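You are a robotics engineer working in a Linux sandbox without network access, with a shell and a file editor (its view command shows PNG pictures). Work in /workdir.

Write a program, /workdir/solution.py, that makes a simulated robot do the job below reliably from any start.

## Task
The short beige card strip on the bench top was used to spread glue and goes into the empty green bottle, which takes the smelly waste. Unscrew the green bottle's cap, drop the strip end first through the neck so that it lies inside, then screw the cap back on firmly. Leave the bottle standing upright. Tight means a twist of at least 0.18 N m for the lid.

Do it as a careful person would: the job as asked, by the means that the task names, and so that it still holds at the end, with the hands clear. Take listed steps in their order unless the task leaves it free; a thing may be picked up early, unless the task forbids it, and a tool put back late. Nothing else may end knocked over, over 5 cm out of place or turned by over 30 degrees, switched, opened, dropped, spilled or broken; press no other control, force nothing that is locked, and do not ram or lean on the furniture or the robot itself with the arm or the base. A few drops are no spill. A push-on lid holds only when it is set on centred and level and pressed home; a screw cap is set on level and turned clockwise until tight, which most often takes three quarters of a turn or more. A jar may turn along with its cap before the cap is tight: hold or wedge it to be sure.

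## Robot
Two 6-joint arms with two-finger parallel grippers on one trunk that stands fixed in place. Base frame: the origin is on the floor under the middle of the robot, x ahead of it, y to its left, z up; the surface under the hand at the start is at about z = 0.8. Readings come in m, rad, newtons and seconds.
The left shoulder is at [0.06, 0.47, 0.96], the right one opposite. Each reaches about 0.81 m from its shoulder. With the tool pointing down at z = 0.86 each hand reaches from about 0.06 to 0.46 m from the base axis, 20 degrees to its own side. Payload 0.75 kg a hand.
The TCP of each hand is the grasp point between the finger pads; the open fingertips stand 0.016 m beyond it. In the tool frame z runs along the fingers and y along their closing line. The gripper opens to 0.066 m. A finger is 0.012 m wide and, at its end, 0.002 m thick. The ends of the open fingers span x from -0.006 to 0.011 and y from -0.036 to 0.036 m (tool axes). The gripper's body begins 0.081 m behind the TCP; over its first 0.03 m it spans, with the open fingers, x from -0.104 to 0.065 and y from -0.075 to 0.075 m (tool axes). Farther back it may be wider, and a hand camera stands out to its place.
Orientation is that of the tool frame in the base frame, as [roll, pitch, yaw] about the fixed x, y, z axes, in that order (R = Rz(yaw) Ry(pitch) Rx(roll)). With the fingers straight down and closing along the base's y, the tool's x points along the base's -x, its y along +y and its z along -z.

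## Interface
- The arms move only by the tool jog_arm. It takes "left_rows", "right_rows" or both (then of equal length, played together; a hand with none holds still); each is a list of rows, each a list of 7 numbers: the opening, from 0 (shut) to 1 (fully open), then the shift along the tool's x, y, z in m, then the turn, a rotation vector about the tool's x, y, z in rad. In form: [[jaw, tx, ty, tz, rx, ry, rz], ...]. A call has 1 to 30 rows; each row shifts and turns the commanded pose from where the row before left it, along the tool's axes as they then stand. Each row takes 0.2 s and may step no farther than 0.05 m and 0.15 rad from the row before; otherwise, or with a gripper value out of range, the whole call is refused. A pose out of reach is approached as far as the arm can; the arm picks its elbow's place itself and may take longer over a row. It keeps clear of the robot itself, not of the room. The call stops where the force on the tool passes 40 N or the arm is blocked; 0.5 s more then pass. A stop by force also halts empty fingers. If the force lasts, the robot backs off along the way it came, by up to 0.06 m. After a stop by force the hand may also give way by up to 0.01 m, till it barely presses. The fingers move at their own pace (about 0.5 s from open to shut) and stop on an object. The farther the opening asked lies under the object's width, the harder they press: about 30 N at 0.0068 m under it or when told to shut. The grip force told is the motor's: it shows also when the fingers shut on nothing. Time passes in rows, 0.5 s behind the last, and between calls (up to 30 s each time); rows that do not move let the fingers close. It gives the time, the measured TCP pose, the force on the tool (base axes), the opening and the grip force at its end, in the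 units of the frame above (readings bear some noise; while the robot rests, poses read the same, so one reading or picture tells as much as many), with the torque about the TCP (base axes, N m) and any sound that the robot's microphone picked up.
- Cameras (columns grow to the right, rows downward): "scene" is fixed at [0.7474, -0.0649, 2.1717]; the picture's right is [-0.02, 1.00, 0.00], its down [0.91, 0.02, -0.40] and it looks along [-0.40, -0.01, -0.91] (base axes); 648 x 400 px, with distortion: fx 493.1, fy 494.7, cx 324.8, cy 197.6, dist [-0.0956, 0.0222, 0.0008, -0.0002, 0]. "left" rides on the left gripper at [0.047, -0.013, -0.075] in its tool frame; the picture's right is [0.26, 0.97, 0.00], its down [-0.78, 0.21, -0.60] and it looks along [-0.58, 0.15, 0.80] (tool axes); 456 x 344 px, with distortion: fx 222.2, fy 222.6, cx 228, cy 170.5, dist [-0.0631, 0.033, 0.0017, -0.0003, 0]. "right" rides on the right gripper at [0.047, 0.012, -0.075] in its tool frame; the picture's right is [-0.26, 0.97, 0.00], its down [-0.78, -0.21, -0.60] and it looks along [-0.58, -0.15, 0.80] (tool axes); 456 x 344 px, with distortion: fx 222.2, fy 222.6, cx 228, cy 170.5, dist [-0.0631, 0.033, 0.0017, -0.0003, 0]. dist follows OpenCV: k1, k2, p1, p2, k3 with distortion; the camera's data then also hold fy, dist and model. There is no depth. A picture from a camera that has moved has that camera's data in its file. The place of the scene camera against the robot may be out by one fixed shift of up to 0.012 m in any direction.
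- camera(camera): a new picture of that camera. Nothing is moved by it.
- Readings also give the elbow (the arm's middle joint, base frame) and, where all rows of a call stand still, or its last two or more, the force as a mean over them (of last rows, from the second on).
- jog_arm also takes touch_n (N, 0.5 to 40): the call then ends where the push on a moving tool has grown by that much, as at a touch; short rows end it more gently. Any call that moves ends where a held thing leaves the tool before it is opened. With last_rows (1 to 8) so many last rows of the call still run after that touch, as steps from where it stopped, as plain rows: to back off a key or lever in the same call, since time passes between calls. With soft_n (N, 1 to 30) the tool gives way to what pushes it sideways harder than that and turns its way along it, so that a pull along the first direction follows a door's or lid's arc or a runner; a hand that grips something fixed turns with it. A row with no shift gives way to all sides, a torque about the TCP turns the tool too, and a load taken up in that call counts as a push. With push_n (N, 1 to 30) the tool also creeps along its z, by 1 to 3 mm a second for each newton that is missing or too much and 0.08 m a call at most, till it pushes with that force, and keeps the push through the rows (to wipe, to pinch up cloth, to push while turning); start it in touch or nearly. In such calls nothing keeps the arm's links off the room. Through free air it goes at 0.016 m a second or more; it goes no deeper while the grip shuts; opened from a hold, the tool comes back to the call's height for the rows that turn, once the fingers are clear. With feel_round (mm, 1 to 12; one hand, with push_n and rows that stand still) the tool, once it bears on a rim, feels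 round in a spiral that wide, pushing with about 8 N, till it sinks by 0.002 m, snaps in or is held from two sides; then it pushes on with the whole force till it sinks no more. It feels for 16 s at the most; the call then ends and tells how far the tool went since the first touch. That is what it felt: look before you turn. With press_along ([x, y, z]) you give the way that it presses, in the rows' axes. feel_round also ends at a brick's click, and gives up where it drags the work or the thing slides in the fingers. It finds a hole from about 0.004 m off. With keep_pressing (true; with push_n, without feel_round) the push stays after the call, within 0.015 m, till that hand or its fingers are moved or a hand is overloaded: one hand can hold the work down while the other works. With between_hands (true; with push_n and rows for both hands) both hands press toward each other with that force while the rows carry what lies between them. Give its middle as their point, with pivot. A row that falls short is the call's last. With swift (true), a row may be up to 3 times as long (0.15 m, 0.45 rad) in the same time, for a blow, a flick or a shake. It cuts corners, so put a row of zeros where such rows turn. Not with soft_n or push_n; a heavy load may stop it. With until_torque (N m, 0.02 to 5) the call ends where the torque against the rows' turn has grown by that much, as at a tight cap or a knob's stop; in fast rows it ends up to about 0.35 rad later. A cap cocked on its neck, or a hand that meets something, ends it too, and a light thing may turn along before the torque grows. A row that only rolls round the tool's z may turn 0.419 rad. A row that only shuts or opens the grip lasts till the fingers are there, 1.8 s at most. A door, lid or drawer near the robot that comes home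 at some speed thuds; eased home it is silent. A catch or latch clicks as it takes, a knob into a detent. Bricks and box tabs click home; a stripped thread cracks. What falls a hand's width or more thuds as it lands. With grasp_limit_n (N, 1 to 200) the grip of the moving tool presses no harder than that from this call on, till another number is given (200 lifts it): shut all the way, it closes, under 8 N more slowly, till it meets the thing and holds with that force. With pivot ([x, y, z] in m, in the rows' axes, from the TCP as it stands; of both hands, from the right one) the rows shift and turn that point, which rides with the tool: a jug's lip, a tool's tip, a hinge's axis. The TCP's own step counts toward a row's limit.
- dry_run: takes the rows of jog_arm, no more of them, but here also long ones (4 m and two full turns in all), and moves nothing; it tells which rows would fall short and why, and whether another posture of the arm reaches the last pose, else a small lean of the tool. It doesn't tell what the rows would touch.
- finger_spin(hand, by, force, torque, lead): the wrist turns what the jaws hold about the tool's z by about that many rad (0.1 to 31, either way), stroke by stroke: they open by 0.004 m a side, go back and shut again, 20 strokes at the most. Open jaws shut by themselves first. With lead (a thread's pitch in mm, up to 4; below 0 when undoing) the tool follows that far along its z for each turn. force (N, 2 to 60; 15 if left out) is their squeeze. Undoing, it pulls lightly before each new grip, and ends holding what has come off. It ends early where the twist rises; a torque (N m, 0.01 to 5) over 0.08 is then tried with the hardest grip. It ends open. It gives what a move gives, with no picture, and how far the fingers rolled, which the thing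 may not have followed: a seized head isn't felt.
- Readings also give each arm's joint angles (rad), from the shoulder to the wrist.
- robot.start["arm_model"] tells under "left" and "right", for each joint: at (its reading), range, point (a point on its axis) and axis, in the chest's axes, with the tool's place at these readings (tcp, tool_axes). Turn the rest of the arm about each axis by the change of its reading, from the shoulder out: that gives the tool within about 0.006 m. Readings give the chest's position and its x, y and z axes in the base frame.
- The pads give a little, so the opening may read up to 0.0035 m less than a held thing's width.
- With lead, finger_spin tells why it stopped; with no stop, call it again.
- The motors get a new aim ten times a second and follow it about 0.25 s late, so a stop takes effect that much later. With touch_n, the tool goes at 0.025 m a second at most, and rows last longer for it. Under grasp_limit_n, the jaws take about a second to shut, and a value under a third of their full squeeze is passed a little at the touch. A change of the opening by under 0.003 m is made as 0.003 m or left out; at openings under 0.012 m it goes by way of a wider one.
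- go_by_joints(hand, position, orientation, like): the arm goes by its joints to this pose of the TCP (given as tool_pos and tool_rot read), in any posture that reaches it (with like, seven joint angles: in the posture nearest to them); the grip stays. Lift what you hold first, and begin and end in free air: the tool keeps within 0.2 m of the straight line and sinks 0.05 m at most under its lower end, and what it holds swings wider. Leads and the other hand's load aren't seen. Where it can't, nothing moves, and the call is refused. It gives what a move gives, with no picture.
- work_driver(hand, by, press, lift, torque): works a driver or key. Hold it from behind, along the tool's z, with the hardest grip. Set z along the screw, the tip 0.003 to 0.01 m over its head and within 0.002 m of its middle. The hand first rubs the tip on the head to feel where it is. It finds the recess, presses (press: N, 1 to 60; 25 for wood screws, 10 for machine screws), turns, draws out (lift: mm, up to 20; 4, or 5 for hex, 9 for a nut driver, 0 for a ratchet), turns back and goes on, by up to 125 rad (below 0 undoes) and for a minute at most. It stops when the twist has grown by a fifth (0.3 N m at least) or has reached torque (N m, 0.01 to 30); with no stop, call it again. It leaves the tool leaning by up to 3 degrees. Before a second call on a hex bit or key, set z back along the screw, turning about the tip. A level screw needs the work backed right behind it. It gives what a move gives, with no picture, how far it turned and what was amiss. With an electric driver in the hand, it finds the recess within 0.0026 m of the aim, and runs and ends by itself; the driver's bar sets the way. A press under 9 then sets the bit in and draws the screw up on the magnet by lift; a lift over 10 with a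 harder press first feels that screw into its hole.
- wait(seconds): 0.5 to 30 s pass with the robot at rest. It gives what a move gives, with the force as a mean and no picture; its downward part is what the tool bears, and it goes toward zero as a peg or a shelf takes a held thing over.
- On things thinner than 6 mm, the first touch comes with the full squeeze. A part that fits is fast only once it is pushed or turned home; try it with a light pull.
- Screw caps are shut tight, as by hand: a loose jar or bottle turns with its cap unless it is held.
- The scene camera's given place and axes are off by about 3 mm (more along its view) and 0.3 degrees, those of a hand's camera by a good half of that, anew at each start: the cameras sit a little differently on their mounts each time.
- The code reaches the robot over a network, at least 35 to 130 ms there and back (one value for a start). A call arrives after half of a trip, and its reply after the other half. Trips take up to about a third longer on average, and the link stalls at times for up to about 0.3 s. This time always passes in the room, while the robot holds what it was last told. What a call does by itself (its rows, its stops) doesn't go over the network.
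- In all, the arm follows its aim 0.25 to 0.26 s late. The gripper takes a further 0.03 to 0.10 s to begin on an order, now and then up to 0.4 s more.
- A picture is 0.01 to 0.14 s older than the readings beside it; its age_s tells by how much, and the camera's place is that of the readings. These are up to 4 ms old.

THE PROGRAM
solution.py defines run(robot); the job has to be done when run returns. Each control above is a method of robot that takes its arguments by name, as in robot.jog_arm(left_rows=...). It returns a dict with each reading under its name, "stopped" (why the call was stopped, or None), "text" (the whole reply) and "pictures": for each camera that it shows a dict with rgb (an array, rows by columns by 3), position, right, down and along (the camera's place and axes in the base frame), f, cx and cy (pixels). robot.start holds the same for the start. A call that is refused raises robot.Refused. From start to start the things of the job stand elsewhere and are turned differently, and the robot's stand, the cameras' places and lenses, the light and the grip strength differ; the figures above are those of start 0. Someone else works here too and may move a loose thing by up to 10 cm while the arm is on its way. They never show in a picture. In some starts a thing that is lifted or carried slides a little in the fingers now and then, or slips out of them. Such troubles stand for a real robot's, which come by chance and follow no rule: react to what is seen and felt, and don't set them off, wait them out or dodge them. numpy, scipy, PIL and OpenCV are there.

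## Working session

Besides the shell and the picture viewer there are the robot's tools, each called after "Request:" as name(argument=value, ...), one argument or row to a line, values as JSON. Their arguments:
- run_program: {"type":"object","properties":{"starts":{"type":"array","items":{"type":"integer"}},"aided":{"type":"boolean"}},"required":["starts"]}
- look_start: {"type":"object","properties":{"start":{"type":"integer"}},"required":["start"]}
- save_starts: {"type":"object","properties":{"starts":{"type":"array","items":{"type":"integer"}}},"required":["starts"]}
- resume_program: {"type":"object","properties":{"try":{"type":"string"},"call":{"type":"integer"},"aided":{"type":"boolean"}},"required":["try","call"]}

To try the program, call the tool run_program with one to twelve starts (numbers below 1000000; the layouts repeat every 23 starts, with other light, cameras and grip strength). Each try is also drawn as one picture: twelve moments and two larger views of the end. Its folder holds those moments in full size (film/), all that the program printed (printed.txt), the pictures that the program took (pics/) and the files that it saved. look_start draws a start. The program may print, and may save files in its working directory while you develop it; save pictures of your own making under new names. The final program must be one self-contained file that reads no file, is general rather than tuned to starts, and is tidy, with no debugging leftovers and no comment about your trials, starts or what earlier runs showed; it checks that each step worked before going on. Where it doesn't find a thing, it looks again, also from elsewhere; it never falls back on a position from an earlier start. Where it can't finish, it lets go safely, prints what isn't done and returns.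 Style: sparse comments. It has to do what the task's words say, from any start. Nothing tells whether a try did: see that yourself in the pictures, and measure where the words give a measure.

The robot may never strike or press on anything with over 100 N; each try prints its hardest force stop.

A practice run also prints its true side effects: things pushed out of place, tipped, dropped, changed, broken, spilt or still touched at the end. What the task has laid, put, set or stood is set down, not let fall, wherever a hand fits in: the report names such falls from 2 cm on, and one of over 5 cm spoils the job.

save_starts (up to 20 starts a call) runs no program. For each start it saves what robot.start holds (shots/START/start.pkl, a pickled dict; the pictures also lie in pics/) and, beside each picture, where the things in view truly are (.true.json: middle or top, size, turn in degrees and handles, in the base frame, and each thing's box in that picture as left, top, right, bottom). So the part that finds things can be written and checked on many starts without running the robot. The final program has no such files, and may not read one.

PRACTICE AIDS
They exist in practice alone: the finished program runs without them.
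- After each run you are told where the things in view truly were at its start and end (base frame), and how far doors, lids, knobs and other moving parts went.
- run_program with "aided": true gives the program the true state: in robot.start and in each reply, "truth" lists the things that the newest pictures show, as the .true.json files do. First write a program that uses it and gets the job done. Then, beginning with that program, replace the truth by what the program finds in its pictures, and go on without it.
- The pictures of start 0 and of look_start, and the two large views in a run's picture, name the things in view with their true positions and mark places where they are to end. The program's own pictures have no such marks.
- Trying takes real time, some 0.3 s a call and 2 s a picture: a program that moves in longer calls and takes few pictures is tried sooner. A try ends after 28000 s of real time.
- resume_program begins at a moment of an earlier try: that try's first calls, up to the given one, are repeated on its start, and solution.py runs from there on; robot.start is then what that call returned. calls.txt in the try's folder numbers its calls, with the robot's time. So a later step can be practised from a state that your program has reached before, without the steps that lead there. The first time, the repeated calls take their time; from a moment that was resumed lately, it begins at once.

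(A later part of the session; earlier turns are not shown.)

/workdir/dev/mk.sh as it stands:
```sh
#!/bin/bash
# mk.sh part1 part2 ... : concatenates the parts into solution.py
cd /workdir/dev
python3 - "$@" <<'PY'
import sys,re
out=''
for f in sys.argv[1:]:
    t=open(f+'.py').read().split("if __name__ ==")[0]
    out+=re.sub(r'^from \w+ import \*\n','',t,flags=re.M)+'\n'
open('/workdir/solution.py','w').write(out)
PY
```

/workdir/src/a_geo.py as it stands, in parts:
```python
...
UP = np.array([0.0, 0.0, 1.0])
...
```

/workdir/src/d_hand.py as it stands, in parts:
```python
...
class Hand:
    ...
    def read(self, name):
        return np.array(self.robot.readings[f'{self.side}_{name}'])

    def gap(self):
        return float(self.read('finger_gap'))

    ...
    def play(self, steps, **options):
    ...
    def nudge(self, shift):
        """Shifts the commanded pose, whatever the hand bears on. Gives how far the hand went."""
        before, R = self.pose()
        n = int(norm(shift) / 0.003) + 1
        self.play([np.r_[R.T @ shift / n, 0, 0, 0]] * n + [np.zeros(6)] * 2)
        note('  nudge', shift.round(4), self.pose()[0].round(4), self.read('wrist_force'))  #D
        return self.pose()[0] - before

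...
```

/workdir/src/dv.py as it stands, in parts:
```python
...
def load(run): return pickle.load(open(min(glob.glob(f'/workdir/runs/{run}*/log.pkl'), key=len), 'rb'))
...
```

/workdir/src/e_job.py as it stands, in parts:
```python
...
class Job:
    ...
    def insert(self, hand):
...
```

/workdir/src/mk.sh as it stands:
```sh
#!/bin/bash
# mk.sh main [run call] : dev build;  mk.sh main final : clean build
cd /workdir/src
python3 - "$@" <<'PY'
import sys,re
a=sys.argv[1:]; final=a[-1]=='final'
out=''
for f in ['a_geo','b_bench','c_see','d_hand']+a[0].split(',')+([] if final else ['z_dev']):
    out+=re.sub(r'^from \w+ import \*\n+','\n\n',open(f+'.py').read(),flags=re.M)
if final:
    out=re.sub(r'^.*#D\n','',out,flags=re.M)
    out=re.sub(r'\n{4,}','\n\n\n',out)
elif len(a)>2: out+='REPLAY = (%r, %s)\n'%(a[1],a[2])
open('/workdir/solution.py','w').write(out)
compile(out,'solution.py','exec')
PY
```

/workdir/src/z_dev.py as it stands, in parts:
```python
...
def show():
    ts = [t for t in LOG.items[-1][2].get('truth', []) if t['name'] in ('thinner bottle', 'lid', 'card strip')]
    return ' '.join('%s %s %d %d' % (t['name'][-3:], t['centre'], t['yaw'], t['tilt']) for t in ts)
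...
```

```bash
cd /workdir/src; cat a_geo.py b_bench.py z_dev.py
```

```text
"""Puts the card strip into the green bottle and screws the cap back on."""
from collections import namedtuple
from functools import cache, partial
from itertools import product

import cv2
import numpy as np
from scipy.spatial.transform import Rotation

BENCH = 0.8
UP = np.array([0.0, 0.0, 1.0])
LEVEL = np.array([1.0, 1.0, 0.0])
norm = np.linalg.norm


class Setback(Exception):
    """A step did not work and may be tried again."""


class Lost(Setback):
    """A thing is in none of the views."""


def turn(vector):
    return cv2.Rodrigues(np.asarray(vector, float))[0]


def rotvec(R):
    return Rotation.from_matrix(R).as_rotvec()


def unit(v):
    return v / (norm(v, axis=-1, keepdims=True) + 1e-12)


def wrap(angle):
    return (angle + np.pi) % (2 * np.pi) - np.pi


def toward(heading):
    return np.array([np.cos(heading), np.sin(heading), 0.0])


def bearing(v):
    return np.arctan2(v[1], v[0])


def apart(a, b):
    return norm((a - b)[..., :2], axis=-1)


def on_bench(p):
    return p * LEVEL + BENCH * UP


def tool_axes(heading, tilt=0.0, roll=0.0):
    """The tool leaning from straight down toward a heading, and rolled about its fingers."""
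    return turn([0, 0, heading]) @ turn([0, np.pi - tilt, 0]) @ turn([0, 0, roll])


def grid(xs, ys, z=BENCH):
    return np.stack(np.meshgrid(xs, ys, [z], indexing='ij'), -1)[:, :, 0]


def blur(image, sigma):
    return cv2.GaussianBlur(image, (0, 0), sigma)


def disc(radius):
    return cv2.getStructuringElement(cv2.MORPH_ELLIPSE, (2 * radius + 1, 2 * radius + 1))


def morph(mask, operation, radius):
    return cv2.morphologyEx(mask.astype(np.uint8), operation, disc(radius)) > 0


def sample(image, uv, how=cv2.INTER_LINEAR):
    uv = uv.astype(np.float32)
    return cv2.remap(image, uv[..., 0], uv[..., 1], how)


class View:
    """A picture with the place of its camera."""

    def __init__(self, picture):
        self.rgb = np.asarray(picture['rgb'], np.float32)
        self.soft = blur(self.rgb, 0.7)
        self.p = np.array(picture['position'], float)
        axes = np.array([picture['right'], picture['down'], picture['along']], float).T
        self.R = Rotation.from_matrix(axes).as_matrix()
        self.focal = np.array([picture['f'], picture.get('fy', picture['f'])])
        self.centre = np.array([picture['cx'], picture['cy']])
        self.dist = picture.get('dist', np.zeros(5))
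        self.hidden = np.zeros(self.rgb.shape[:2], bool)

    def project(self, points, p=None, R=None):
        q = (points - (self.p if p is None else p)) @ (self.R if R is None else R)
        depth = np.maximum(q[..., 2], 1e-4)
        x, y = np.clip(q[..., 0] / depth, -2, 2), np.clip(q[..., 1] / depth, -2, 2)
        k1, k2, p1, p2, k3 = self.dist
        r2 = x * x + y * y
        gain = 1 + r2 * (k1 + r2 * (k2 + r2 * k3))
        u = x * gain + 2 * p1 * x * y + p2 * (r2 + 2 * x * x)
        v = y * gain + 2 * p2 * x * y + p1 * (r2 + 2 * y * y)
        return np.stack([u, v], -1) * self.focal + self.centre

    def shows(self, uv):
        seen = (uv > 3).all(-1) & (uv < np.array(self.hidden.shape[::-1]) - 4).all(-1)
        seen[seen] = ~self.hidden[uv[seen][:, 1].astype(int), uv[seen][:, 0].astype(int)]
        return seen

    def hide(self, corners):
        mask = np.zeros(self.hidden.shape, np.uint8)
        cv2.fillConvexPoly(mask, cv2.convexHull(self.project(corners).round().astype(np.int32)), 1)
        self.hidden = self.hidden | morph(mask, cv2.MORPH_DILATE, 4)
from a_geo import *


def wood_mask(rgb):
    f = np.log(blur(rgb, 1.2) + 2)
    red, yellow, light = f[..., 0] - f[..., 1], f[..., 1] - f[..., 2], f[..., 1]
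    brown = (red > 0.06) & (red < 0.55) & (yellow > 0.05) & (yellow < 0.55) & (red + yellow > 0.2) & (light > 3.8)
    if brown.sum() < 500:
        return np.zeros(red.shape, bool)
    red, yellow, light = (v - np.median(v[brown]) for v in (red, yellow, light))
    return (np.abs(red) < 0.09) & (np.abs(yellow) < 0.13) & (light > -0.55) & (light < 0.5)


def patched(mask, radius):
    return morph(cv2.medianBlur(mask.astype(np.uint8), 3), cv2.MORPH_CLOSE, radius)


def grain(image, mask, sigma):
    weight = mask.astype(np.float32)
    fine, coarse = (blur(image * weight, s) / (blur(weight, s) + 1e-4) for s in (sigma, 4 * sigma))
    return (fine - coarse) * weight


class Bench:
    """The free band of the bench top as the fixed camera shows it. Its grain places the hand cameras."""
    CELL, DEPTH = 0.002, 0.29

    def __init__(self, view):
        self.points = grid(np.arange(0.16, 0.8, self.CELL), np.arange(-0.6, 0.56, self.CELL))
        x, y = self.points[..., 0], self.points[..., 1]
        self.image, wood = self.flatten(view, self.layers(view), wood_mask(view.rgb), view.p, view.R, self.points)
        wood = patched(wood, 1)
        _, label, stats, _ = cv2.connectedComponentsWithStats((~wood).astype(np.uint8))
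        wood |= (stats[:, 4] * self.CELL ** 2 < 0.002)[label]
        clear = cv2.morphologyEx(wood.astype(np.uint8), cv2.MORPH_OPEN, disc(20), borderValue=0) > 0
        spans = []
        for column in clear.T:
            first = column.argmax()
            length = np.argmin(np.r_[column[first:], False])
            if length * self.CELL > 0.15:
                spans.append(x[[first, first + length - 1], 0])
        if not spans:
            raise Setback('the bench top is not in sight')
        fronts, backs = np.transpose(spans)
        self.front = np.percentile(fronts, 30)
        self.back = min(np.percentile(backs, 65), self.front + self.DEPTH)
        self.mask = morph(clear, cv2.MORPH_ERODE, 3) & (x > self.front + 0.008) & (x < self.back - 0.004)

    @staticmethod
    def layers(view):
        grey = np.log(view.rgb.mean(2) + 5)
        return grey, blur(grey, 1.2), blur(grey, 2.4)

    def flatten(self, view, layers, wood, p, R, points):
        uv = view.project(points, p, R)
        depth, distance = (points - p) @ R[:, 2], norm(points - p, axis=-1)
        pixels = view.focal[0] * self.CELL / np.maximum(depth, 1e-3)
        sharp, soft, softer = (sample(layer, uv) for layer in layers)
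        a, b = np.clip(pixels / 1.5 - 1, 0, 1), np.clip(pixels / 3 - 1, 0, 1)
        image = (sharp * (1 - a) + soft * a) * (1 - b) + softer * b
        mask = sample(wood.astype(np.uint8), uv, cv2.INTER_NEAREST) > 0
        return image.astype(np.float32), mask & (depth > 0.3 * distance) & (p[2] - BENCH > 0.5 * distance)

    def locate(self, view):
        """The camera's true place and axes with their covariance, or None."""
        layers, wood = self.layers(view), morph(patched(wood_mask(view.rgb), 3), cv2.MORPH_ERODE, 2)
        p, R = view.p, view.R
        rows, columns = np.nonzero(self.flatten(view, layers, wood, p, R, self.points)[1])
        if len(rows) < 1500:
            return None
        box = tuple(slice(max(v.min() - 30, 0), v.max() + 30) for v in (rows, columns))
        points, known, known_mask = self.points[box], self.image[box], self.mask[box]

        pad = int((0.02 + 0.2 * (p[2] - BENCH)) / self.CELL)
        padded = np.pad(np.clip(grain(known, known_mask, 1.5), -0.08, 0.08), pad)
        for angles in (np.arange(-12, 13, 2), np.arange(-2, 3)):
            matches = []
            for angle in np.radians(angles):
                turned = turn(angle * UP) @ R
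                image, mask = self.flatten(view, layers, wood, p, turned, points)
                if mask.sum() < 1000:
                    return None
                seen = np.clip(grain(image, mask, 1.5), -0.08, 0.08)
                energy = cv2.matchTemplate(padded ** 2, mask.astype(np.float32), cv2.TM_CCORR).clip(1e-3)
                match = cv2.matchTemplate(padded, seen, cv2.TM_CCORR) / np.sqrt(energy * (seen ** 2).sum())
                shift = np.r_[np.unravel_index(match.argmax(), match.shape), pad] - pad
                matches.append((match.max(), turned, shift * self.CELL, points[mask].mean(0)))
            _, R, shift, middle = max(matches, key=lambda m: m[0])
            R = turn(np.cross(unit(middle - p), unit(middle + shift - p))) @ R

        prior = np.repeat([0.015, 0.08], 3) ** -2
        for sigma in (3, 1.6, 0.9):
            for _ in range(8):
                image, mask = self.flatten(view, layers, wood, p, R, points)
                mask &= known_mask
                core = morph(mask, cv2.MORPH_ERODE, 2)
                if core.sum() < 600:
                    return None
                a, b = (grain(v, mask, sigma) for v in (known, image))
                a, b = (np.tanh(v / (4 * np.median(np.abs(v[core])) + 1e-6)) for v in (a, b))
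                gx, gy = (g[core] for g in np.gradient((a + b) / 2, self.CELL))
                ray = points[core] - p
                slope = np.c_[gx, gy, -(gx * ray[:, 0] + gy * ray[:, 1]) / ray[:, 2]]
                J, residual = np.c_[slope, np.cross(ray, slope)], (b - a)[core]
                spread = 1.48 * np.median(np.abs(residual))
                weight = 1 / (spread ** 2 + residual ** 2 / 4) / (12 * sigma ** 2)
                H = J.T @ (J * weight[:, None]) + np.diag(prior)
                moved = np.r_[p - view.p, rotvec(R @ view.R.T)]
                step = 1.3 * np.linalg.solve(H, J.T @ (weight * residual) - prior * moved)
                p, R = p + step[:3], turn(step[3:]) @ R
                if np.abs(step).max() < 1e-4:
                    break
        self.score = np.corrcoef(a[core], b[core])[0, 1]  #D
        if np.corrcoef(a[core], b[core])[0, 1] < 0.55:
            return None
        return p, R, np.linalg.inv(H)
import pickle, io, contextlib, traceback
REPLAY = None
LOG = None
def note(*a): print(*a)
class Log:
    def __init__(s, robot):
        s.r = robot; s.old = []; s.start = robot.start
        if REPLAY:
            s.old = pickle.load(open('/workdir/runs/%s/log.pkl' % REPLAY[0], 'rb'))[:REPLAY[1] + 1]; s.start = s.old.pop(0)[2]
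        s.items = [('start', {}, s.start)]; s.Refused = robot.Refused
    def __getattr__(s, name):
        f = getattr(s.r, name)
        def g(**k):
            if s.old:
                n, _, out = s.old.pop(0); assert n == name, (n, name)
                if not s.old: print('--- live ---')
            else: out = f(**k)
            s.items.append((name, k, out))
            if name == 'camera': print('  #%d pic %s' % (len(s.items) - 1, k['camera']), show())
            for l in out['text'].split('\n'):
                if 'sound' in l or 'hear' in l or 'microphone' in l: print('SOUND', l)
            return out
        return g
def truth(name):
    for it in LOG.items[::-1]:
        for t in it[2].get('truth', []):
            if t['name'] == name: return t
def show():
    ts = [t for t in LOG.items[-1][2].get('truth', []) if t['name'] in ('thinner bottle', 'lid', 'card strip')]
    return ' '.join('%s %s %d %d' % (t['name'][-3:], t['centre'], t['yaw'], t['tilt']) for t in ts)
def keep(tag, **k):
    KEPT.append((tag, len(LOG.items) - 1, k))
KEPT = []
_run = run
def run(robot):
    global LOG
    np.set_printoptions(suppress=True, linewidth=200)
    LOG = Log(robot)
    with open('out.txt', 'w') as f, contextlib.redirect_stdout(f):
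        try: _run(LOG)
        except Exception: print(traceback.format_exc())
    pickle.dump(LOG.items, open('log.pkl', 'wb')); pickle.dump(KEPT, open('kept.pkl', 'wb'))
    print(*[l[:200] for l in open('out.txt') if l.startswith(('Not done', 'Done', 'Traceback', 'SETBACK', 'Setback', 'SOUND', 'TURNED'))][:14])
```

```bash
cd /workdir/src; cat c_see.py; cat /tmp/sec.sh; cat /tmp/t36.py
```

```text
from b_bench import *

NECK_R, RING_R, RING_Z, RIM = 0.0127, 0.0163, 0.1863, 0.203
CAP_R, CAP_H, CAP_TOP = 0.0162, 0.016, 0.206
BODY = np.array([[0.0, 0.026], [0.006, 0.0301], [0.129, 0.0297], [0.1806, NECK_R], [RIM, NECK_R]])
LABEL, TAPER = (0.04, 0.102), 0.33
STRIP_L, STRIP_W = 0.05, 0.018
CAP = np.array([[-CAP_H, CAP_R], [0.0, CAP_R]])
CAPPED = np.r_[BODY[:-1], [[CAP_TOP - CAP_H - 1e-5, NECK_R]], CAP + [CAP_TOP, 0]]
GREEN, PALE, RED, ANY = np.array([[-0.5, 1, -0.5], [0.5, 0, 0.5], [1, -0.3, 0], [0, 0, 0]])


def greenness(view):
    f = blur(view.rgb, 0.8)
    return np.clip(f @ GREEN / (f.mean(2) + 15) / 0.12 - 1, 0, 1).astype(np.float32)


def spot(view, profile, near, span):
    """Where on the bench an upright solid of this profile best covers the picture's green, and how well."""
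    seen = (~view.hidden).astype(np.float32)
    green = greenness(view) * seen
    heights = np.linspace(*profile[[0, -1], 0], 16)[1:-1]
    widths = np.interp(heights, *profile.T)[:, None] * [-0.8, -0.4, 0, 0.4, 0.8, -1.4, 1.4]
    for pitch in (0.008, 0.002):
        steps = np.arange(-span, span + 1e-4, pitch)
        feet = grid(near[0] + steps, near[1] + steps).reshape(-1, 1, 1, 3)
        across = unit(np.cross(UP, feet - view.p))
        uv = view.project(feet + (heights - profile[0, 0])[:, None, None] * UP + widths[..., None] * across)
        hit, known = (sample(v, uv.reshape(len(feet), -1, 2)).reshape(uv.shape[:3]).mean(1) for v in (green, seen))
        cover = hit[:, :5].mean(1)
        score = cover + 0.4 * (1 - known[:, :5].mean(1)) - 0.5 * hit[:, 5:].mean(1)
        best, feet = score.argmax(), feet.reshape(-1, 3)
        near, span = feet[(score > score[best] - 0.02) & (apart(feet, feet[best]) < 0.02)].mean(0), 0.014
    return near, cover[best]


def find_edges(image, uv, normals, tints, reach):
    """Along each normal, the offset and height of the step at which the tint falls off."""
    offsets = np.arange(-reach - 2, reach + 2.01, 0.5)
    along = normals[:, ::-1] * [1, -1]
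    lines = uv[:, None] + offsets[:, None] * normals[:, None]
    colours = np.mean([sample(image, lines + k * along[:, None]) for k in (-1.5, 0, 1.5)], axis=0)
    drop, offsets = colours[:, :-4] - colours[:, 4:], offsets[2:-2]
    step = np.where(tints.any(1)[:, None], np.einsum('ijk,ik->ij', drop, tints), norm(drop, axis=2))
    a, b, c = step[:, :-2], step[:, 1:-1], step[:, 2:]
    height = b * ((b >= a) & (b >= c))
    pick = np.arange(len(uv)), (height * np.exp(-0.5 * (offsets[1:-1] / reach) ** 2)).argmax(1)
    fraction = (a - c)[pick] / np.minimum((a - 2 * b + c)[pick], -1e-6)
    return offsets[1:-1][pick[1]] + 0.25 * np.clip(fraction, -1, 1), height[pick]


def fit(view, outline, p, R, spread, reaches=(12, 8, 5, 3, 2, 2)):
    """Moves a frame till its outline lies on the picture's edges. Gives it with the share of edges met."""
    start, start_axes, prior = p, R, np.r_[spread, 1e-4] ** -2.0
    for reach in reaches:
        points, normals, tints = outline(R.T @ (view.p - p))
        points, normals = p + points @ R.T, normals @ R.T
        uv = view.project(points)
        keep = view.shows(uv) & ((points - view.p) @ view.R[:, 2] > 0.01)
        if keep.sum() < 12:
            return start, start_axes, 0.0
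        points, normals, tints, uv = points[keep], normals[keep], tints[keep], uv[keep]
        flow = np.stack([view.project(points + 1e-4 * axis) - uv for axis in np.eye(3)], -1) / 1e-4
        along = np.einsum('ijk,ik->ij', flow, np.cross(normals, points - view.p))
        outward = unit(along[:, ::-1] * [1, -1])
        outward *= np.sign(np.einsum('ij,ijk,ik->i', outward, flow, normals))[:, None]
        offset, height = find_edges(view.soft, uv, outward, tints, reach)
        slope = np.einsum('ij,ijk->ik', outward, flow)
        J = np.c_[slope @ R, np.cross(points - p, slope) @ R]
        moved, step = np.r_[R.T @ (p - start), rotvec(start_axes.T @ R)], np.zeros(6)
        for scale in reach / np.array([1, 2, 4, 4]):
            weight = np.clip(height / 15 - 0.2, 0, 1) / (1 + ((offset - J @ step) / max(scale, 0.6)) ** 2) ** 2
            weight /= max(scale, 1.0) ** 2
            step = np.linalg.solve(J.T @ (J * weight[:, None]) + np.diag(prior), J.T @ (weight * offset) - prior * moved)
        p, R = p + R @ step[:3], R @ turn(step[3:])
    view.dbg = dict(uv=uv, good=(np.abs(offset - J @ step) < 1.2) & (height > 6), res=offset - J @ step, X=(points - p) @ R, out=outward, height=height, J=J, offset=offset, slope=slope @ R)  #D
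    return p, R, np.mean((np.abs(offset - J @ step) < 1.2) & (height > 6))


def pierced(points, eye, profile, begin, end):
    """Whether the lines of sight cut the solid between these distances beyond the points."""
    along = points[:, None] + np.arange(begin, end, 0.002)[:, None] * unit(points - eye)[:, None]
    return (norm(along[..., :2], axis=-1) < np.interp(along[..., 2], *profile.T, left=0, right=0) - 3e-4).any(1)


def flanks(eye, profile, heights):
    radius = np.interp(heights, *profile.T)
    slope = (np.interp(heights + 5e-4, *profile.T) - np.interp(heights - 5e-4, *profile.T)) / 1e-3
    cosine = (radius - slope * (heights - eye[2])) / norm(eye[:2])
    seen = np.abs(cosine) < 0.98
    angle = bearing(eye) + np.r_[np.arccos(cosine[seen]), -np.arccos(cosine[seen])]
    radius, slope, heights = (np.tile(v[seen], 2) for v in (radius, slope, heights))
    out = np.c_[np.cos(angle), np.sin(angle)]
    return np.c_[out * radius[:, None], heights], np.c_[out, -slope]


def circle(eye, radius, height):
    """Points of a level circle, their outward normals as seen, and how far each faces the eye."""
    angle = np.linspace(0, 2 * np.pi, 60, endpoint=False)
    out = np.c_[np.cos(angle), np.sin(angle), 0 * angle]
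    points = out * radius + height * UP
    normals = unit(np.cross(np.cross(UP, out), points - eye))
    return points, normals * np.sign((normals * out).sum(1))[:, None], (unit(eye - points) * out).sum(1)


def rims(profile):
    return np.concatenate([circle(UP, radius, height)[0] for height, radius in profile])


def gather(parts):
    return [np.concatenate(v) for v in zip(*((p, n, np.broadcast_to(t, p.shape)) for p, n, t in parts))]


def bottle_outline(eye, capped):
    profile, radius, height = (CAPPED, CAP_R, CAP_TOP) if capped else (BODY, NECK_R, RIM)
    parts = [(*flanks(eye, BODY, np.arange(0.008, 0.178, 0.003)), GREEN)]
    for level, sign in zip(LABEL, (-1, 1)):
        points, normals, facing = circle(eye, 0.03, level)
        near = facing > 0.15
        parts.append((points[near], normals[near] * sign * np.sign(normals[near, 2:]), RED))
    shoulder, normals, facing = circle(eye, *BODY[2, ::-1])
    crease = (facing < 0) & (facing + TAPER * unit(eye - shoulder)[:, 2] > 0)
    parts.append((shoulder[crease], normals[crease], GREEN))
    top, top_normals, facing = circle(eye, radius, height)
    outer = (facing > 0) != (eye[2] > height)
    heads = [(*flanks(eye, profile, np.arange(0.192, height - 0.001, 0.002)), capped), (top[outer], top_normals[outer], capped)]
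    if eye[2] > RING_Z:
        heads.append((*circle(eye, RING_R, RING_Z)[:2], True))
    for points, normals, pale in heads:
        backed = pierced(points, eye, BODY, 0.004, 0.22)
        parts.append((points[~backed], normals[~backed], GREEN))
        if pale:
            parts.append((points[backed], normals[backed], PALE))
    if capped and eye[2] > height:
        parts.append((top[~outer], top_normals[~outer], ANY))
    points, normals, tints = gather(parts)
    seen = ~pierced(points, eye, profile, -0.22, -0.003)
    return points[seen], normals[seen], tints[seen]


def strip_outline(eye, free):
    """In a frame at the pinch, with z toward the free end and y across the strip. The lit rear end has two edges."""
    face, half, rear = 0.001 * np.sign(eye[0]), STRIP_W / 2, free - STRIP_L
    parts = []
    for a, b, outward, tint in (((face, -half, free), (face, half, free), (0, 0, 1), (RED - GREEN) / 4),
                                ((face, -half, rear), (face, half, rear), (0, 0, 1), PALE),
                                ((-face, -half, rear), (-face, half, rear), (0, 0, -1), PALE),
                                ((face, -half, rear), (face, -half, free), (0, -1, 0), ANY),
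                                ((face, half, rear), (face, half, free), (0, 1, 0), ANY)):
        points = np.linspace(a, b, int(norm(np.subtract(a, b)) / 0.001))[1:-1]
        normals = unit(np.cross(points[-1] - points[0], points - eye))
        parts.append((points, normals * np.sign(normals @ outward)[:, None], tint))
    return gather(parts)


def cap_outline(eye):
    """In a frame at the middle of the cap's top."""
    top, top_normals, facing = circle(eye, CAP_R, 0.0)
    low, low_normals, low_facing = circle(eye, CAP_R, -CAP_H)
    return gather([(top, top_normals, np.where(facing[:, None] > 0, ANY, GREEN)),
                   (low[low_facing > 0], low_normals[low_facing > 0], GREEN),
                   (*flanks(eye, CAP, np.arange(-0.014, -0.001, 0.002)), GREEN)])


def strip_in(view, low, high):
    """The middle and axis of the pale patch between two corners of the bench that is shaped like the strip, or None."""
    cell = 0.001
    points = grid(np.arange(low[0], high[0], cell), np.arange(low[1], high[1], cell), BENCH + 0.002)
    uv = view.project(points)
    colour = blur(sample(view.rgb, uv) + 2, 0.7)
    wood = sample(patched(wood_mask(view.rgb), 2).astype(np.float32), uv, cv2.INTER_NEAREST)
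    wood *= (points - view.p) @ view.R[:, 2] > 0.02

    def widely(image):
        small = cv2.resize(image, None, fx=0.125, fy=0.125, interpolation=cv2.INTER_AREA)
        return cv2.resize(blur(small, 4), image.shape[1::-1])

    share = widely(wood) + 1e-5
    red, green, blue = np.log(colour / (widely(colour * wood[..., None]) / share[..., None] + 1e-3)).transpose(2, 0, 1)
    pale = morph((green > 0.25) & (blue > 0.15) & (green > red) & (red > 0.1) & (share > 0.05), cv2.MORPH_OPEN, 2)
    count, label, stats, _ = cv2.connectedComponentsWithStats(pale.astype(np.uint8))
    outside = np.pad(colour[1:-1, 1:-1].max(2) < 3, 1, constant_values=True)
    found = []
    for k in range(1, count):
        if not 400e-6 < stats[k, 4] * cell ** 2 < 2000e-6:
            continue
        near = morph(label == k, cv2.MORPH_DILATE, 3)
        around = morph(label == k, cv2.MORPH_DILATE, 8) & ~near
        halfway = (np.median(colour[label == k, 1]) + np.median(colour[around, 1])) / 2
        patch = points[morph(near & (colour[..., 1] > halfway), cv2.MORPH_OPEN, 1)]
        if len(patch) < 100 or outside[near].any():
            continue
        spread, axes = np.linalg.eigh(np.cov(patch[:, :2].T))
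        width, length = np.sqrt(12 * spread)
        misfit = [(length - STRIP_L) / 0.005, (width - STRIP_W) / 0.003,
                  (1 - len(patch) * cell ** 2 / (length * width)) / 0.06, (1 - wood[around].mean()) / 0.3]
        found.append((norm(misfit) ** 2, on_bench(patch.mean(0)), np.r_[axes[:, 1], 0]))
    note('strip', [(round(a, 1), b.round(4), round(np.degrees(bearing(c)))) for a, b, c in sorted(found, key=lambda f: f[0])[:2]])  #D
    misfit, *place = min(found, key=lambda f: f[0], default=[np.inf])
    return place if misfit < 4 else None


def card_in_mouth(view, mouth):
    """Whether the mouth, seen from above, shows a patch that is about as pale as the wood around and yellower."""
    steps = np.arange(-0.008, 0.0081, 0.0005)
    points = grid(mouth[0] + steps, mouth[1] + steps, mouth[2])
    wood = np.median(view.rgb[wood_mask(view.rgb)], axis=0)
    red, green, blue = np.log((sample(view.soft, view.project(points)) + 2) / (wood + 2)).transpose(2, 0, 1)
    card = (green > -0.9) & (green - red > 0.03) & (green - red < 0.25) & (np.abs(green - blue) < 0.3)
    note('inside', morph(card & (apart(points, mouth) < 0.008), cv2.MORPH_OPEN, 2).sum(), np.round([np.median(v[card]) for v in (red, green, blue)], 2))  #D
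    return morph(card & (apart(points, mouth) < 0.008), cv2.MORPH_OPEN, 2).sum() > 40
#!/bin/bash
awk -v a="$2" -v b="$3" '$0 ~ "===== "a {on=1} $0 ~ "===== "b {on=0} on' /workdir/runs/$1/out.txt | grep -av "${4:-^  [lr] t\|level innov\|  room}" | sed 's/np.float64//g; s/array//g; s/  */ /g' | cut -c1-170
import sys; sys.path.insert(0,'/workdir/src')
from dv import *
run,a,b=sys.argv[1],int(sys.argv[2]),int(sys.argv[3])
log=load(run)
for i in range(a,b):
    n,k,o=log[i]; rows=k.get('left_rows') or k.get('right_rows') or []
    s='left' if 'left_rows' in k else 'right'
    print(i,n[:3],len(rows),o.get('time'),[(t['name'][-3:],t['centre'],t['yaw'],t['tilt']) for t in o.get('truth',[]) if t['name'] in('card strip','thinner bottle')], o.get(s+'_finger_gap'),o.get(s+'_gripper_force'),o.get('heard'))
```

```bash
cd /workdir; grep -a -n "CORNER\|TIP moved\|MOUTH\|Setback\|held strip\|SOUND" runs/040_start112/out.txt | cut -c1-230 | head -40; echo; grep -a -n "CORNER\|TIP moved\|MOUTH\|Setback\|held strip\|SOUND" runs/040_start116/out.txt | cut -c1-230 | head -40; head -30 runs/041_start112/out.txt | tail -5; cat src/x7.py
```

```text
134:held strip [ 0.8 -0.2 -3.4] [1.6 1.6 0. ] 0.93 0.93 11
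142:MOUTH [-1.2 -3.5  1.2]
146:CORNER (0.004, -0.004) [ 2.9 -1.6  0.1] tle [0.359, 0.115, 0.901] -141 0 rip [0.358, 0.12, 1.024] -44 89 lid [0.365, 0.336, 0.808] 48 0
148:CORNER (0.011, -0.005) [10.2 -4.7 -1. ] tle [0.358, 0.116, 0.902] -141 1 rip [0.352, 0.125, 1.021] -44 89 lid [0.365, 0.336, 0.808] 48 0
150:held strip [ 1.2 -0.3 -3.6] [1.1 1.9 0. ] 0.91 0.91 13
151:TIP moved [ 0.5  0.3 -0.3]
152:SOUND heard: thud
155:Setback in drop_strip: stopped in row 4 (right hand): the held thing left the tool; the commanded pose is now the measured one
252:held strip [ 2.3  1.  -1. ] [ 0.4 -0.5  0. ] 1.0 1.0 9
259:MOUTH [-2.3 -3.6  2.7]
265:CORNER (0.004, -0.004) [ 5.1 -2.9 -0.6] tle [0.3, 0.039, 0.901] -139 0 rip [0.293, 0.034, 1.026] -137 90 lid [0.365, 0.336, 0.808] 48 0
267:CORNER (0.011, -0.005) [ 8.6 -6.9 -1.3] tle [0.299, 0.039, 0.902] -139 0 rip [0.29, 0.032, 1.022] -137 90 lid [0.365, 0.336, 0.808] 48 0
269:held strip [ 2.   0.9 -1.1] [ 0.7 -0.3  0. ] 0.99 0.96 9
270:TIP moved [-0.2 -0.3 -0. ]
272:CORNER (0.012, -0.007, 0.25) [11.9 -6.6  1.6] tle [0.299, 0.038, 0.902] -139 1 rip [0.294, 0.032, 1.022] -136 90 lid [0.365, 0.336, 0.808] 48 0
274:CORNER (0.012, -0.012, 0) [ 13.1 -11.9   1. ] tle [0.3, 0.038, 0.902] -139 1 rip [0.298, 0.037, 1.015] -135 90 lid [0.365, 0.336, 0.808] 48 0
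276:CORNER (0.009, -0.018, 0, 0.12) [  7.6 -17.8  -2.8] tle [0.301, 0.04, 0.902] -139 1 rip [0.301, 0.041, 1.01] -60 83 lid [0.365, 0.336, 0.808] 48 0
278:held strip [ 1.6  1.1 -1.1] [ 1.2 -0.3  0. ] 1.0 1.0 7
279:TIP moved [-0.3 -0.2 -0. ]
280:SOUND heard: thud

113:Setback in drop_strip: the strip is not where it was
149:Setback in drop_strip: the strip lay askew in the fingers and was drawn nearer
174:Setback in drop_strip: the strip is not where it was
216:held strip [-2.1  0.4  0.5] [ 0.2  1.  -0. ] 1.0 1.0 21
224:MOUTH [-1.4 -3.2  1.9]
227:CORNER (0.004, -0.004) [ 4.7 -3.7 -0.5] tle [0.357, 0.12, 0.901] -163 0 rip [0.352, 0.125, 1.022] 137 89 lid [0.363, 0.335, 0.808] 24 0
229:CORNER (0.011, -0.005) [ 9.8 -5.5  1. ] tle [0.356, 0.122, 0.902] -163 1 rip [0.349, 0.13, 1.021] 137 89 lid [0.363, 0.335, 0.808] 24 0
231:held strip [-2.1  0.6  0.4] [ 0.1  1.2 -0. ] 1.0 1.0 20
232:TIP moved [ 0.1  0.2 -0.1]
233:SOUND heard: thud
236:Setback in drop_strip: stopped in row 4 (right hand): the held thing left the tool; the commanded pose is now the measured one
332:held strip [0.2 0.7 2.3] [-0.3  0.2 -0. ] 0.99 0.93 11
339:MOUTH [-0.4  0.3 -0.5]
343:CORNER (0.004, -0.004) [ 3.2 -3.1  0.3] tle [0.297, 0.098, 0.901] -159 0 rip [0.293, 0.093, 1.026] -132 90 lid [0.363, 0.335, 0.808] 24 0
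345:CORNER (0.011, -0.005) [ 9.6 -6.3 -0.4] tle [0.296, 0.098, 0.902] -159 1 rip [0.288, 0.088, 1.023] -131 90 lid [0.363, 0.335, 0.808] 24 0
347:held strip [-0.   0.7  2.4] [-0.2  0.3 -0. ] 0.95 0.97 17
348:TIP moved [-0.1 -0.1  0.1]
350:CORNER (0.012, -0.007, 0.25) [13.7 -5.9  0.8] tle [0.296, 0.096, 0.902] -159 1 rip [0.291, 0.089, 1.024] -132 90 lid [0.363, 0.335, 0.808] 24 0
352:CORNER (0.012, -0.012, 0) [ 11.8 -12.2  -1.6] tle [0.297, 0.098, 0.902] -159 0 rip [0.295, 0.097, 1.016] 21 90 lid [0.363, 0.335, 0.808] 24 0
354:CORNER (0.009, -0.018, 0, 0.12) [  8.4 -17.9   1. ] tle [0.297, 0.098, 0.902] -159 0 rip [0.301, 0.096, 1.01] -38 97 lid [0.363, 0.335, 0.808] 24 0
356:held strip [-0.3  0.9  2.4] [-0.5  0.4  0. ] 1.0 1.0 14
357:TIP moved [-0.3  0.3 -0. ]
358:SOUND heard: thud
372:Setback in drop_strip: the strip is not seen in the bottle
424:Setback in drop_strip: the card strip is not in sight
0.0174 tle [0.359, 0.115, 0.901] -141 0 rip [0.351, 0.13, 1.04] -46 88 lid [0.365, 0.336, 0.808] 48 0
  nudge [0.02 0.   0.  ] [0.3435 0.1249 1.0658] [ -6.1 -18.9  -3.5]
0.0174 tle [0.359, 0.115, 0.901] -141 0 rip [0.366, 0.128, 1.049] -45 88 lid [0.365, 0.336, 0.808] 48 0
  nudge [-0.02 -0.   -0.  ] [0.3276 0.1289 1.0631] [2.8 9.  3.4]
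0.0174 tle [0.359, 0.115, 0.901] -141 0 rip [0.351, 0.132, 1.046] -45 88 lid [0.365, 0.336, 0.808] 48 0
def run(robot):
    job = Job(robot); hand = job.right; hand.opening = 0.0
    job.robot.readings = pickle.load(open('/workdir/runs/040_start112/log.pkl', 'rb'))[98][2]
    hand.play([np.zeros(6)] * 15); print('still', hand.gap(), show())
    print(hand.nudge(0.03 * UP), hand.gap(), show())
    for k in range(6):
        hand.nudge(np.array([0.02, 0, 0]) * (-1) ** k); print(hand.gap(), show())
```

```bash
cd /workdir; python3 /tmp/t36.py 040_start112 95 104; grep -a -A12 -- "--- live" runs/041_start112/out.txt | cut -c1-200; cat runs/040_start112/printed.txt | head
```

```text
95 jog 3 181.4 [('tle', [0.359, 0.115, 0.901], -141.0, 0), ('rip', [0.358, 0.121, 1.033], -44.0, 89)] 0.0174 6.7 None
96 jog 3 182.6 [('tle', [0.359, 0.115, 0.901], -141.0, 0), ('rip', [0.356, 0.121, 1.031], -44.0, 89)] 0.0174 6.3 None
97 jog 5 184.1 [('tle', [0.359, 0.115, 0.901], -141.0, 0), ('rip', [0.358, 0.12, 1.024], -44.0, 89)] 0.0174 5.9 None
98 jog 5 185.7 [('tle', [0.358, 0.116, 0.902], -141.0, 1), ('rip', [0.352, 0.125, 1.021], -44.0, 89)] 0.0174 6.3 None
99 cam 0 None [('tle', [0.358, 0.116, 0.902], -141.0, 1), ('rip', [0.352, 0.125, 1.021], -44.0, 89)] None None None
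100 jog 5 188.5 [('tle', [0.359, 0.115, 0.901], -141.0, 0), ('rip', [0.387, 0.167, 0.801], 166.0, 0)] 0.0 16.9 thud
101 jog 4 190.3 [('tle', [0.359, 0.115, 0.901], -141.0, 0), ('rip', [0.387, 0.167, 0.801], 166.0, 0)] 0.0659 0.1 None
102 jog 8 192.4 [('tle', [0.359, 0.115, 0.901], -141.0, 0), ('rip', [0.387, 0.167, 0.801], 166.0, 0)] 0.0659 0.1 None
103 jog 30 199.1 [('tle', [0.359, 0.115, 0.901], -141.0, 0), ('rip', [0.387, 0.167, 0.801], 166.0, 0)] 0.0659 0.1 None
SOUND heard: thud
 Setback in drop_strip: stopped in row 4 (right hand): the held thing left the tool; the commanded pose is now the measured one
 SOUND heard: thud
 TURNED 243.0 [-0.48 -0.27  0.36] [-0.51  0.18 -0.34] tle [0.303, 0.04, 0.902] -139 0 rip [0.303, 0.042, 0.812] 23 13 lid [0.303, 0.04, 0.999] -147 0
 Done: the strip is in the bottle and the cap is on tight.
```

```bash
cd /workdir/src; cat > x7.py <<'E'
def run(robot):
    job = Job(robot); hand = job.right; hand.opening = 0.0
    old = pickle.load(open('/workdir/runs/040_start112/log.pkl', 'rb'))
    job.robot.readings = old[98][2]
    rows = old[100][1]['right_rows']; print(np.round(rows, 4), old[100][2]['text'])
    for r in rows[:3]:
        for k in range(4):
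            print(hand.play([np.array(r[1:]) / 4] + [np.zeros(6)] * 2), hand.gap(), hand.read('gripper_force'), hand.read('tool_pos'), hand.read('wrist_force'), show())
            robot.camera(camera='right')
E
./mk.sh e_job,x7
```

```text
(no output)
```

Request:
resume_program(
  try="040_start112",
  call=99,
  aided=true,
)

```text
start 112: the program ran to its end; ended at 200 s after 24 calls; force stops 0; side effects: shank strip is still touched; picture: runs/042_start112/film.png
truly, at the start (base frame, m): thinner bottle middle [0.471, 0.146, 0.901], turned -148.0 degrees; card strip middle [0.502, -0.016, 0.801], turned -27.0 degrees; lid middle [0.471, 0.146, 0.998], turned -148.0 degrees; lasting margin middle [0.571, -0.348, 0.9], its own corners [[0.64, -0.32, 0.887], [0.522, -0.319, 0.914], [0.522, -0.372, 0.914], [0.64, -0.387, 0.887]], 44% lying open
truly, at the end (base frame, m): thinner bottle middle [0.358, 0.117, 0.902], turned -141.0 degrees; card strip middle [0.355, 0.124, 1.018], turned -49.0 degrees; lid middle [0.365, 0.336, 0.808], turned 48.0 degrees; bench stove knob middle [0.55, 0.358, 0.858], turned to 0.0 degrees (shut 0.0, open 150.0); shoe on its last middle [0.64, -0.051, 0.853], turned -180.0 degrees; bound insole middle [0.65, 0.101, 0.807], turned 2.0 degrees; bound insole middle [0.65, 0.101, 0.802], turned 0.0 degrees; lasting margin middle [0.571, -0.202, 0.901], its own corners [[0.64, -0.163, 0.887], [0.522, -0.178, 0.915], [0.522, -0.231, 0.916], [0.64, -0.23, 0.887]], 49% lying open
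truly, parts that move: bench stove knob turns from 0 (shut) to 150 (open) degrees: 0 at the start, 0 to 0 on the way, 0 at the end
```

```bash
cd /workdir; cat runs/042_start112/out.txt | cut -c1-260 | grep -av "#[0-9]* pic"; ls runs/042_start112/pics | head -20
```

```text
[[ 0.      0.0116  0.0161 -0.0105  0.0398  0.0267  0.0902]
 [ 0.     -0.0014  0.002   0.0009  0.0428  0.0006  0.0704]
 [ 0.     -0.0013  0.0021  0.0008  0.0427  0.0007  0.0704]
 [ 0.      0.      0.      0.      0.      0.      0.    ]
 [ 0.      0.      0.      0.      0.      0.      0.    ]] time: 188.5
left_tool_pos: [0.2769, 0.4501, 1.1286]
left_tool_rot: [3.088, 0.07, 3.126]
left_wrist_force: [0.4, 0.1, 0.5]
left_torque: [0.04, 0.17, 0.02]
left_finger_gap: 0.0659
left_gripper_force: 0.1
left_joint angles: [0.148, -0.478, 0.0, 1.799, -0.063, 1.759, 0.119]
left_elbow: [-0.0238, 0.4831, 1.254]
right_tool_pos: [0.3339, 0.1196, 1.0337]
right_tool_rot: [2.665, -0.995, 1.283]
right_wrist_force: [-0.1, -5.4, -1.7]
right_torque: [0.21, 0.13, 0.23]
right_finger_gap: 0.0
right_gripper_force: 16.9
right_joint angles: [1.276, 0.518, 0.0, 1.255, -0.953, 0.59, -2.285]
right_elbow: [0.1178, -0.2781, 1.191]
right joints allow a turn about the tool's z of: [5.236, -0.698]
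chest position: [0.0, 0.0001, 0.9598]
chest axes: [[1.0, 0.0, 0.0], [0.0, 1.0, 0.0], [0.0, 0.0, 1.0]]
heard: thud
stopped in row 4 (right hand): the held thing left the tool; the commanded pose is now the measured one
None 0.0174 6.3 [0.3267 0.1236 1.0381] [ -4.  -10.6  -1.3] tle [0.358, 0.117, 0.902] -141 1 rip [0.351, 0.126, 1.021] -44 89 lid [0.365, 0.336, 0.808] 48 0
None 0.0174 6.7 [0.3271 0.1244 1.0378] [ 2.5 12.   1.9] tle [0.358, 0.117, 0.902] -141 2 rip [0.351, 0.127, 1.021] -44 89 lid [0.365, 0.336, 0.808] 48 0
None 0.0174 6.3 [0.3285 0.1241 1.0373] [ 3.2 15.5  0. ] tle [0.358, 0.117, 0.902] -141 1 rip [0.352, 0.127, 1.021] -45 88 lid [0.365, 0.336, 0.808] 48 0
None 0.0174 6.4 [0.3293 0.1221 1.0372] [ 3.7 19.1 -1.7] tle [0.359, 0.117, 0.902] -141 1 rip [0.353, 0.125, 1.021] -46 88 lid [0.365, 0.336, 0.808] 48 0
None 0.0174 6.1 [0.3295 0.1219 1.0373] [ 2.9 18.6  0. ] tle [0.358, 0.117, 0.902] -141 1 rip [0.353, 0.125, 1.021] -46 88 lid [0.365, 0.336, 0.808] 48 0
None 0.0174 5.8 [0.3301 0.1216 1.037 ] [ 6.8 21.1 -0.6] tle [0.358, 0.117, 0.902] -141 1 rip [0.353, 0.125, 1.02] -46 88 lid [0.365, 0.336, 0.808] 48 0
None 0.0174 5.8 [0.3302 0.1215 1.037 ] [ 3.3 17.1 -1.2] tle [0.358, 0.117, 0.902] -141 1 rip [0.353, 0.125, 1.02] -46 88 lid [0.365, 0.336, 0.808] 48 0
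None 0.0174 6.0 [0.3304 0.1213 1.0369] [ 3.9 17.8 -1. ] tle [0.358, 0.117, 0.902] -141 1 rip [0.353, 0.125, 1.02] -47 88 lid [0.365, 0.336, 0.808] 48 0
None 0.0174 5.9 [0.3314 0.1201 1.0363] [ 4.4 23.2 -0.3] tle [0.358, 0.117, 0.902] -141 1 rip [0.353, 0.124, 1.02] -47 88 lid [0.365, 0.336, 0.808] 48 0
None 0.0174 6.0 [0.3328 0.119  1.0363] [ 3.5 14.9 -2.2] tle [0.359, 0.117, 0.902] -141 1 rip [0.355, 0.123, 1.019] -48 88 lid [0.365, 0.336, 0.808] 48 0
None 0.0174 5.7 [0.3329 0.1193 1.0354] [ 5.3 21.6  0. ] tle [0.359, 0.117, 0.902] -141 1 rip [0.355, 0.124, 1.019] -48 88 lid [0.365, 0.336, 0.808] 48 0
None 0.0174 6.0 [0.333  0.1192 1.0349] [ 3.5 18.6 -1.1] tle [0.358, 0.117, 0.902] -141 1 rip [0.355, 0.124, 1.018] -49 88 lid [0.365, 0.336, 0.808] 48 0
125_right.json
125_right.png
127_right.json
127_right.png
129_right.json
129_right.png
131_right.json
131_right.png
133_right.json
133_right.png
135_right.json
135_right.png
137_right.json
137_right.png
139_right.json
139_right.png
141_right.json
141_right.png
144_right.json
144_right.png
```

```bash
cd /workdir/src; cat > x7.py <<'E'
def run(robot):
    job = Job(robot); hand = job.right; hand.opening = 0.0
    old = pickle.load(open('/workdir/runs/040_start112/log.pkl', 'rb'))
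    job.robot.readings = old[98][2]
    rows = np.array(old[100][1]['right_rows'])[:, 1:]
    for k in range(3):
        print(hand.play(rows[k:k + 1]), hand.gap(), hand.read('gripper_force'), hand.read('tool_pos'), hand.read('wrist_force'), show())
    print(hand.nudge(0.04 * UP), hand.gap(), show())
    for k in range(3):
        for r in (-rows[[2, 1, 0, 3, 4]], rows):
            print(hand.play(r), hand.gap(), hand.read('gripper_force'), hand.read('tool_pos'), hand.read('wrist_force'), show())
E
./mk.sh e_job,x7
```

```text
(no output)
```

Request:
resume_program(
  try="040_start112",
  call=99,
  aided=true,
)

```text
start 112: the program ran to its end; ended at 201 s after 10 calls; force stops 0; side effects: shank strip is still touched; picture: runs/043_start112/film.png
truly, at the start (base frame, m): thinner bottle middle [0.471, 0.146, 0.901], turned -148.0 degrees; card strip middle [0.502, -0.016, 0.801], turned -27.0 degrees; lid middle [0.471, 0.146, 0.998], turned -148.0 degrees; lasting margin middle [0.571, -0.348, 0.9], its own corners [[0.64, -0.32, 0.887], [0.522, -0.319, 0.914], [0.522, -0.372, 0.914], [0.64, -0.387, 0.887]], 44% lying open
truly, at the end (base frame, m): thinner bottle middle [0.359, 0.115, 0.901], turned -141.0 degrees; card strip middle [0.35, 0.129, 1.059], turned -41.0 degrees; lid middle [0.365, 0.336, 0.808], turned 48.0 degrees; bench stove knob middle [0.55, 0.358, 0.858], turned to 0.0 degrees (shut 0.0, open 150.0); shoe on its last middle [0.64, -0.051, 0.853], turned -180.0 degrees; bound insole middle [0.65, 0.101, 0.807], turned 2.0 degrees; bound insole middle [0.65, 0.101, 0.802], turned 0.0 degrees; lasting margin middle [0.571, -0.202, 0.901], its own corners [[0.64, -0.163, 0.887], [0.522, -0.178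, 0.915], [0.522, -0.231, 0.916], [0.64, -0.23, 0.887]], 49% lying open
truly, parts that move: bench stove knob turns from 0 (shut) to 150 (open) degrees: 0 at the start, 0 to 0 on the way, 0 at the end
```

```bash
cd /workdir; cat runs/043_start112/out.txt | cut -c1-260 | grep -av "#[0-9]* pic"
```

```text
None 0.0176 6.3 [0.3308 0.1231 1.0368] [ 4.6 23.8  0.2] tle [0.36, 0.117, 0.902] -141 1 rip [0.355, 0.126, 1.021] -41 90 lid [0.365, 0.336, 0.808] 48 0
None 0.0176 6.8 [0.3319 0.1209 1.0371] [ 5.4 22.5 -0.4] tle [0.36, 0.117, 0.902] -141 1 rip [0.355, 0.125, 1.021] -41 90 lid [0.365, 0.336, 0.808] 48 0
None 0.0176 7.1 [0.3336 0.1198 1.0363] [ 5.3 21.  -0.5] tle [0.36, 0.117, 0.902] -141 1 rip [0.356, 0.124, 1.02] -40 90 lid [0.365, 0.336, 0.808] 48 0
  nudge [0.   0.   0.04] [0.3333 0.1179 1.0696] [ 0.2  0.2 -8.5]
[-0.00032376 -0.00193212  0.03327132] 0.0176 tle [0.359, 0.115, 0.901] -141 0 rip [0.354, 0.123, 1.053] -43 89 lid [0.365, 0.336, 0.808] 48 0
None 0.0176 6.7 [0.3246 0.1253 1.0764] [ -4.  -21.6  -3.8] tle [0.359, 0.115, 0.901] -141 0 rip [0.348, 0.129, 1.06] -41 90 lid [0.365, 0.336, 0.808] 48 0
None 0.0176 6.3 [0.3308 0.1215 1.0738] [ 5.5 24.1  1.7] tle [0.359, 0.115, 0.901] -141 0 rip [0.352, 0.127, 1.057] -42 90 lid [0.365, 0.336, 0.808] 48 0
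None 0.0174 6.7 [0.3245 0.1255 1.0782] [ -3.8 -21.5  -2.9] tle [0.359, 0.115, 0.901] -141 0 rip [0.348, 0.129, 1.062] -42 90 lid [0.365, 0.336, 0.808] 48 0
None 0.0174 6.5 [0.329  0.1242 1.0753] [ 5.2 24.9  1.9] tle [0.359, 0.115, 0.901] -141 0 rip [0.35, 0.129, 1.058] -42 90 lid [0.365, 0.336, 0.808] 48 0
None 0.0174 6.6 [0.3218 0.128  1.0788] [ -2.6 -22.7  -3.9] tle [0.359, 0.115, 0.901] -141 0 rip [0.345, 0.131, 1.063] -42 90 lid [0.365, 0.336, 0.808] 48 0
None 0.0174 6.5 [0.3291 0.1238 1.076 ] [ 6.1 25.1  2.3] tle [0.359, 0.115, 0.901] -141 0 rip [0.35, 0.129, 1.059] -41 90 lid [0.365, 0.336, 0.808] 48 0
```

```bash
cd /workdir; cat > /tmp/t37.py <<'E'
import sys,glob; sys.path.insert(0,'/workdir/src')
from dv import *
for d in sorted(glob.glob('/workdir/runs/039_*')+glob.glob('/workdir/runs/040_*')):
    log=load(d.split('/')[-1]); seq=[]
    for i,(n,k,o) in enumerate(log):
        T={t['name']:t for t in o.get('truth',[])}
        s,b=T.get('card strip'),T.get('thinner bottle')
        if s and b and 0.803<s['centre'][2]<0.85 and np.hypot(s['centre'][0]-b['centre'][0],s['centre'][1]-b['centre'][1])<0.028:
            v=(round((s['centre'][0]-b['centre'][0])*1e3),round((s['centre'][1]-b['centre'][1])*1e3),s['centre'][2],s['tilt'])
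            if not seq or abs(seq[-1][1][3]-v[3])>3: seq.append((i,v))
    print(d[-12:],len(log),seq[:6])
E
python3 /tmp/t37.py
```

```text
039_start100 202 [(119, (-2, -15, 0.828, 68)), (141, (0, 1, 0.812, 15))]
039_start101 217 [(100, (8, -6, 0.829, 90))]
039_start102 169 [(92, (14, 0, 0.828, 69)), (117, (0, 0, 0.81, 12))]
039_start103 222 [(121, (-1, 1, 0.811, 165))]
039_start104 228 [(129, (0, 0, 0.811, 165))]
039_start105 278 [(114, (0, -1, 0.829, 90))]
039_start106 223 [(107, (0, 0, 0.829, 90))]
039_start107 297 [(209, (-14, -2, 0.828, 108)), (234, (0, 0, 0.812, 166))]
039_start108 239 [(135, (7, 10, 0.826, 62)), (162, (-1, 1, 0.812, 15))]
039_start109 284 [(183, (-1, 0, 0.812, 165))]
039_start110 214 [(141, (0, -1, 0.811, 14))]
039_start111 219 [(97, (1, -1, 0.829, 90))]
040_start101 190 [(97, (-1, 1, 0.811, 14))]
040_start105 221 [(125, (16, -4, 0.829, 79)), (184, (1, 2, 0.812, 15))]
040_start106 287 [(192, (0, 0, 0.809, 171))]
040_start107 197 [(109, (0, 0, 0.809, 171))]
040_start110 217 [(126, (0, 0, 0.811, 15))]
040_start111 182 [(97, (0, 0, 0.811, 15))]
040_start112 268 [(179, (0, 1, 0.811, 13))]
040_start113 245 [(149, (16, -1, 0.829, 82)), (173, (0, 0, 0.812, 15))]
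040_start114 211 [(121, (1, -1, 0.811, 15)), (192, (4, 6, 0.816, 20)), (196, (2, -2, 0.812, 16))]
040_start115 190 [(100, (-12, 16, 0.829, 83)), (125, (1, 1, 0.812, 165))]
040_start116 339 [(221, (-15, 13, 0.829, 90))]
040_start117 225 [(97, (17, -1, 0.829, 92)), (152, (0, 0, 0.812, 166))]
```

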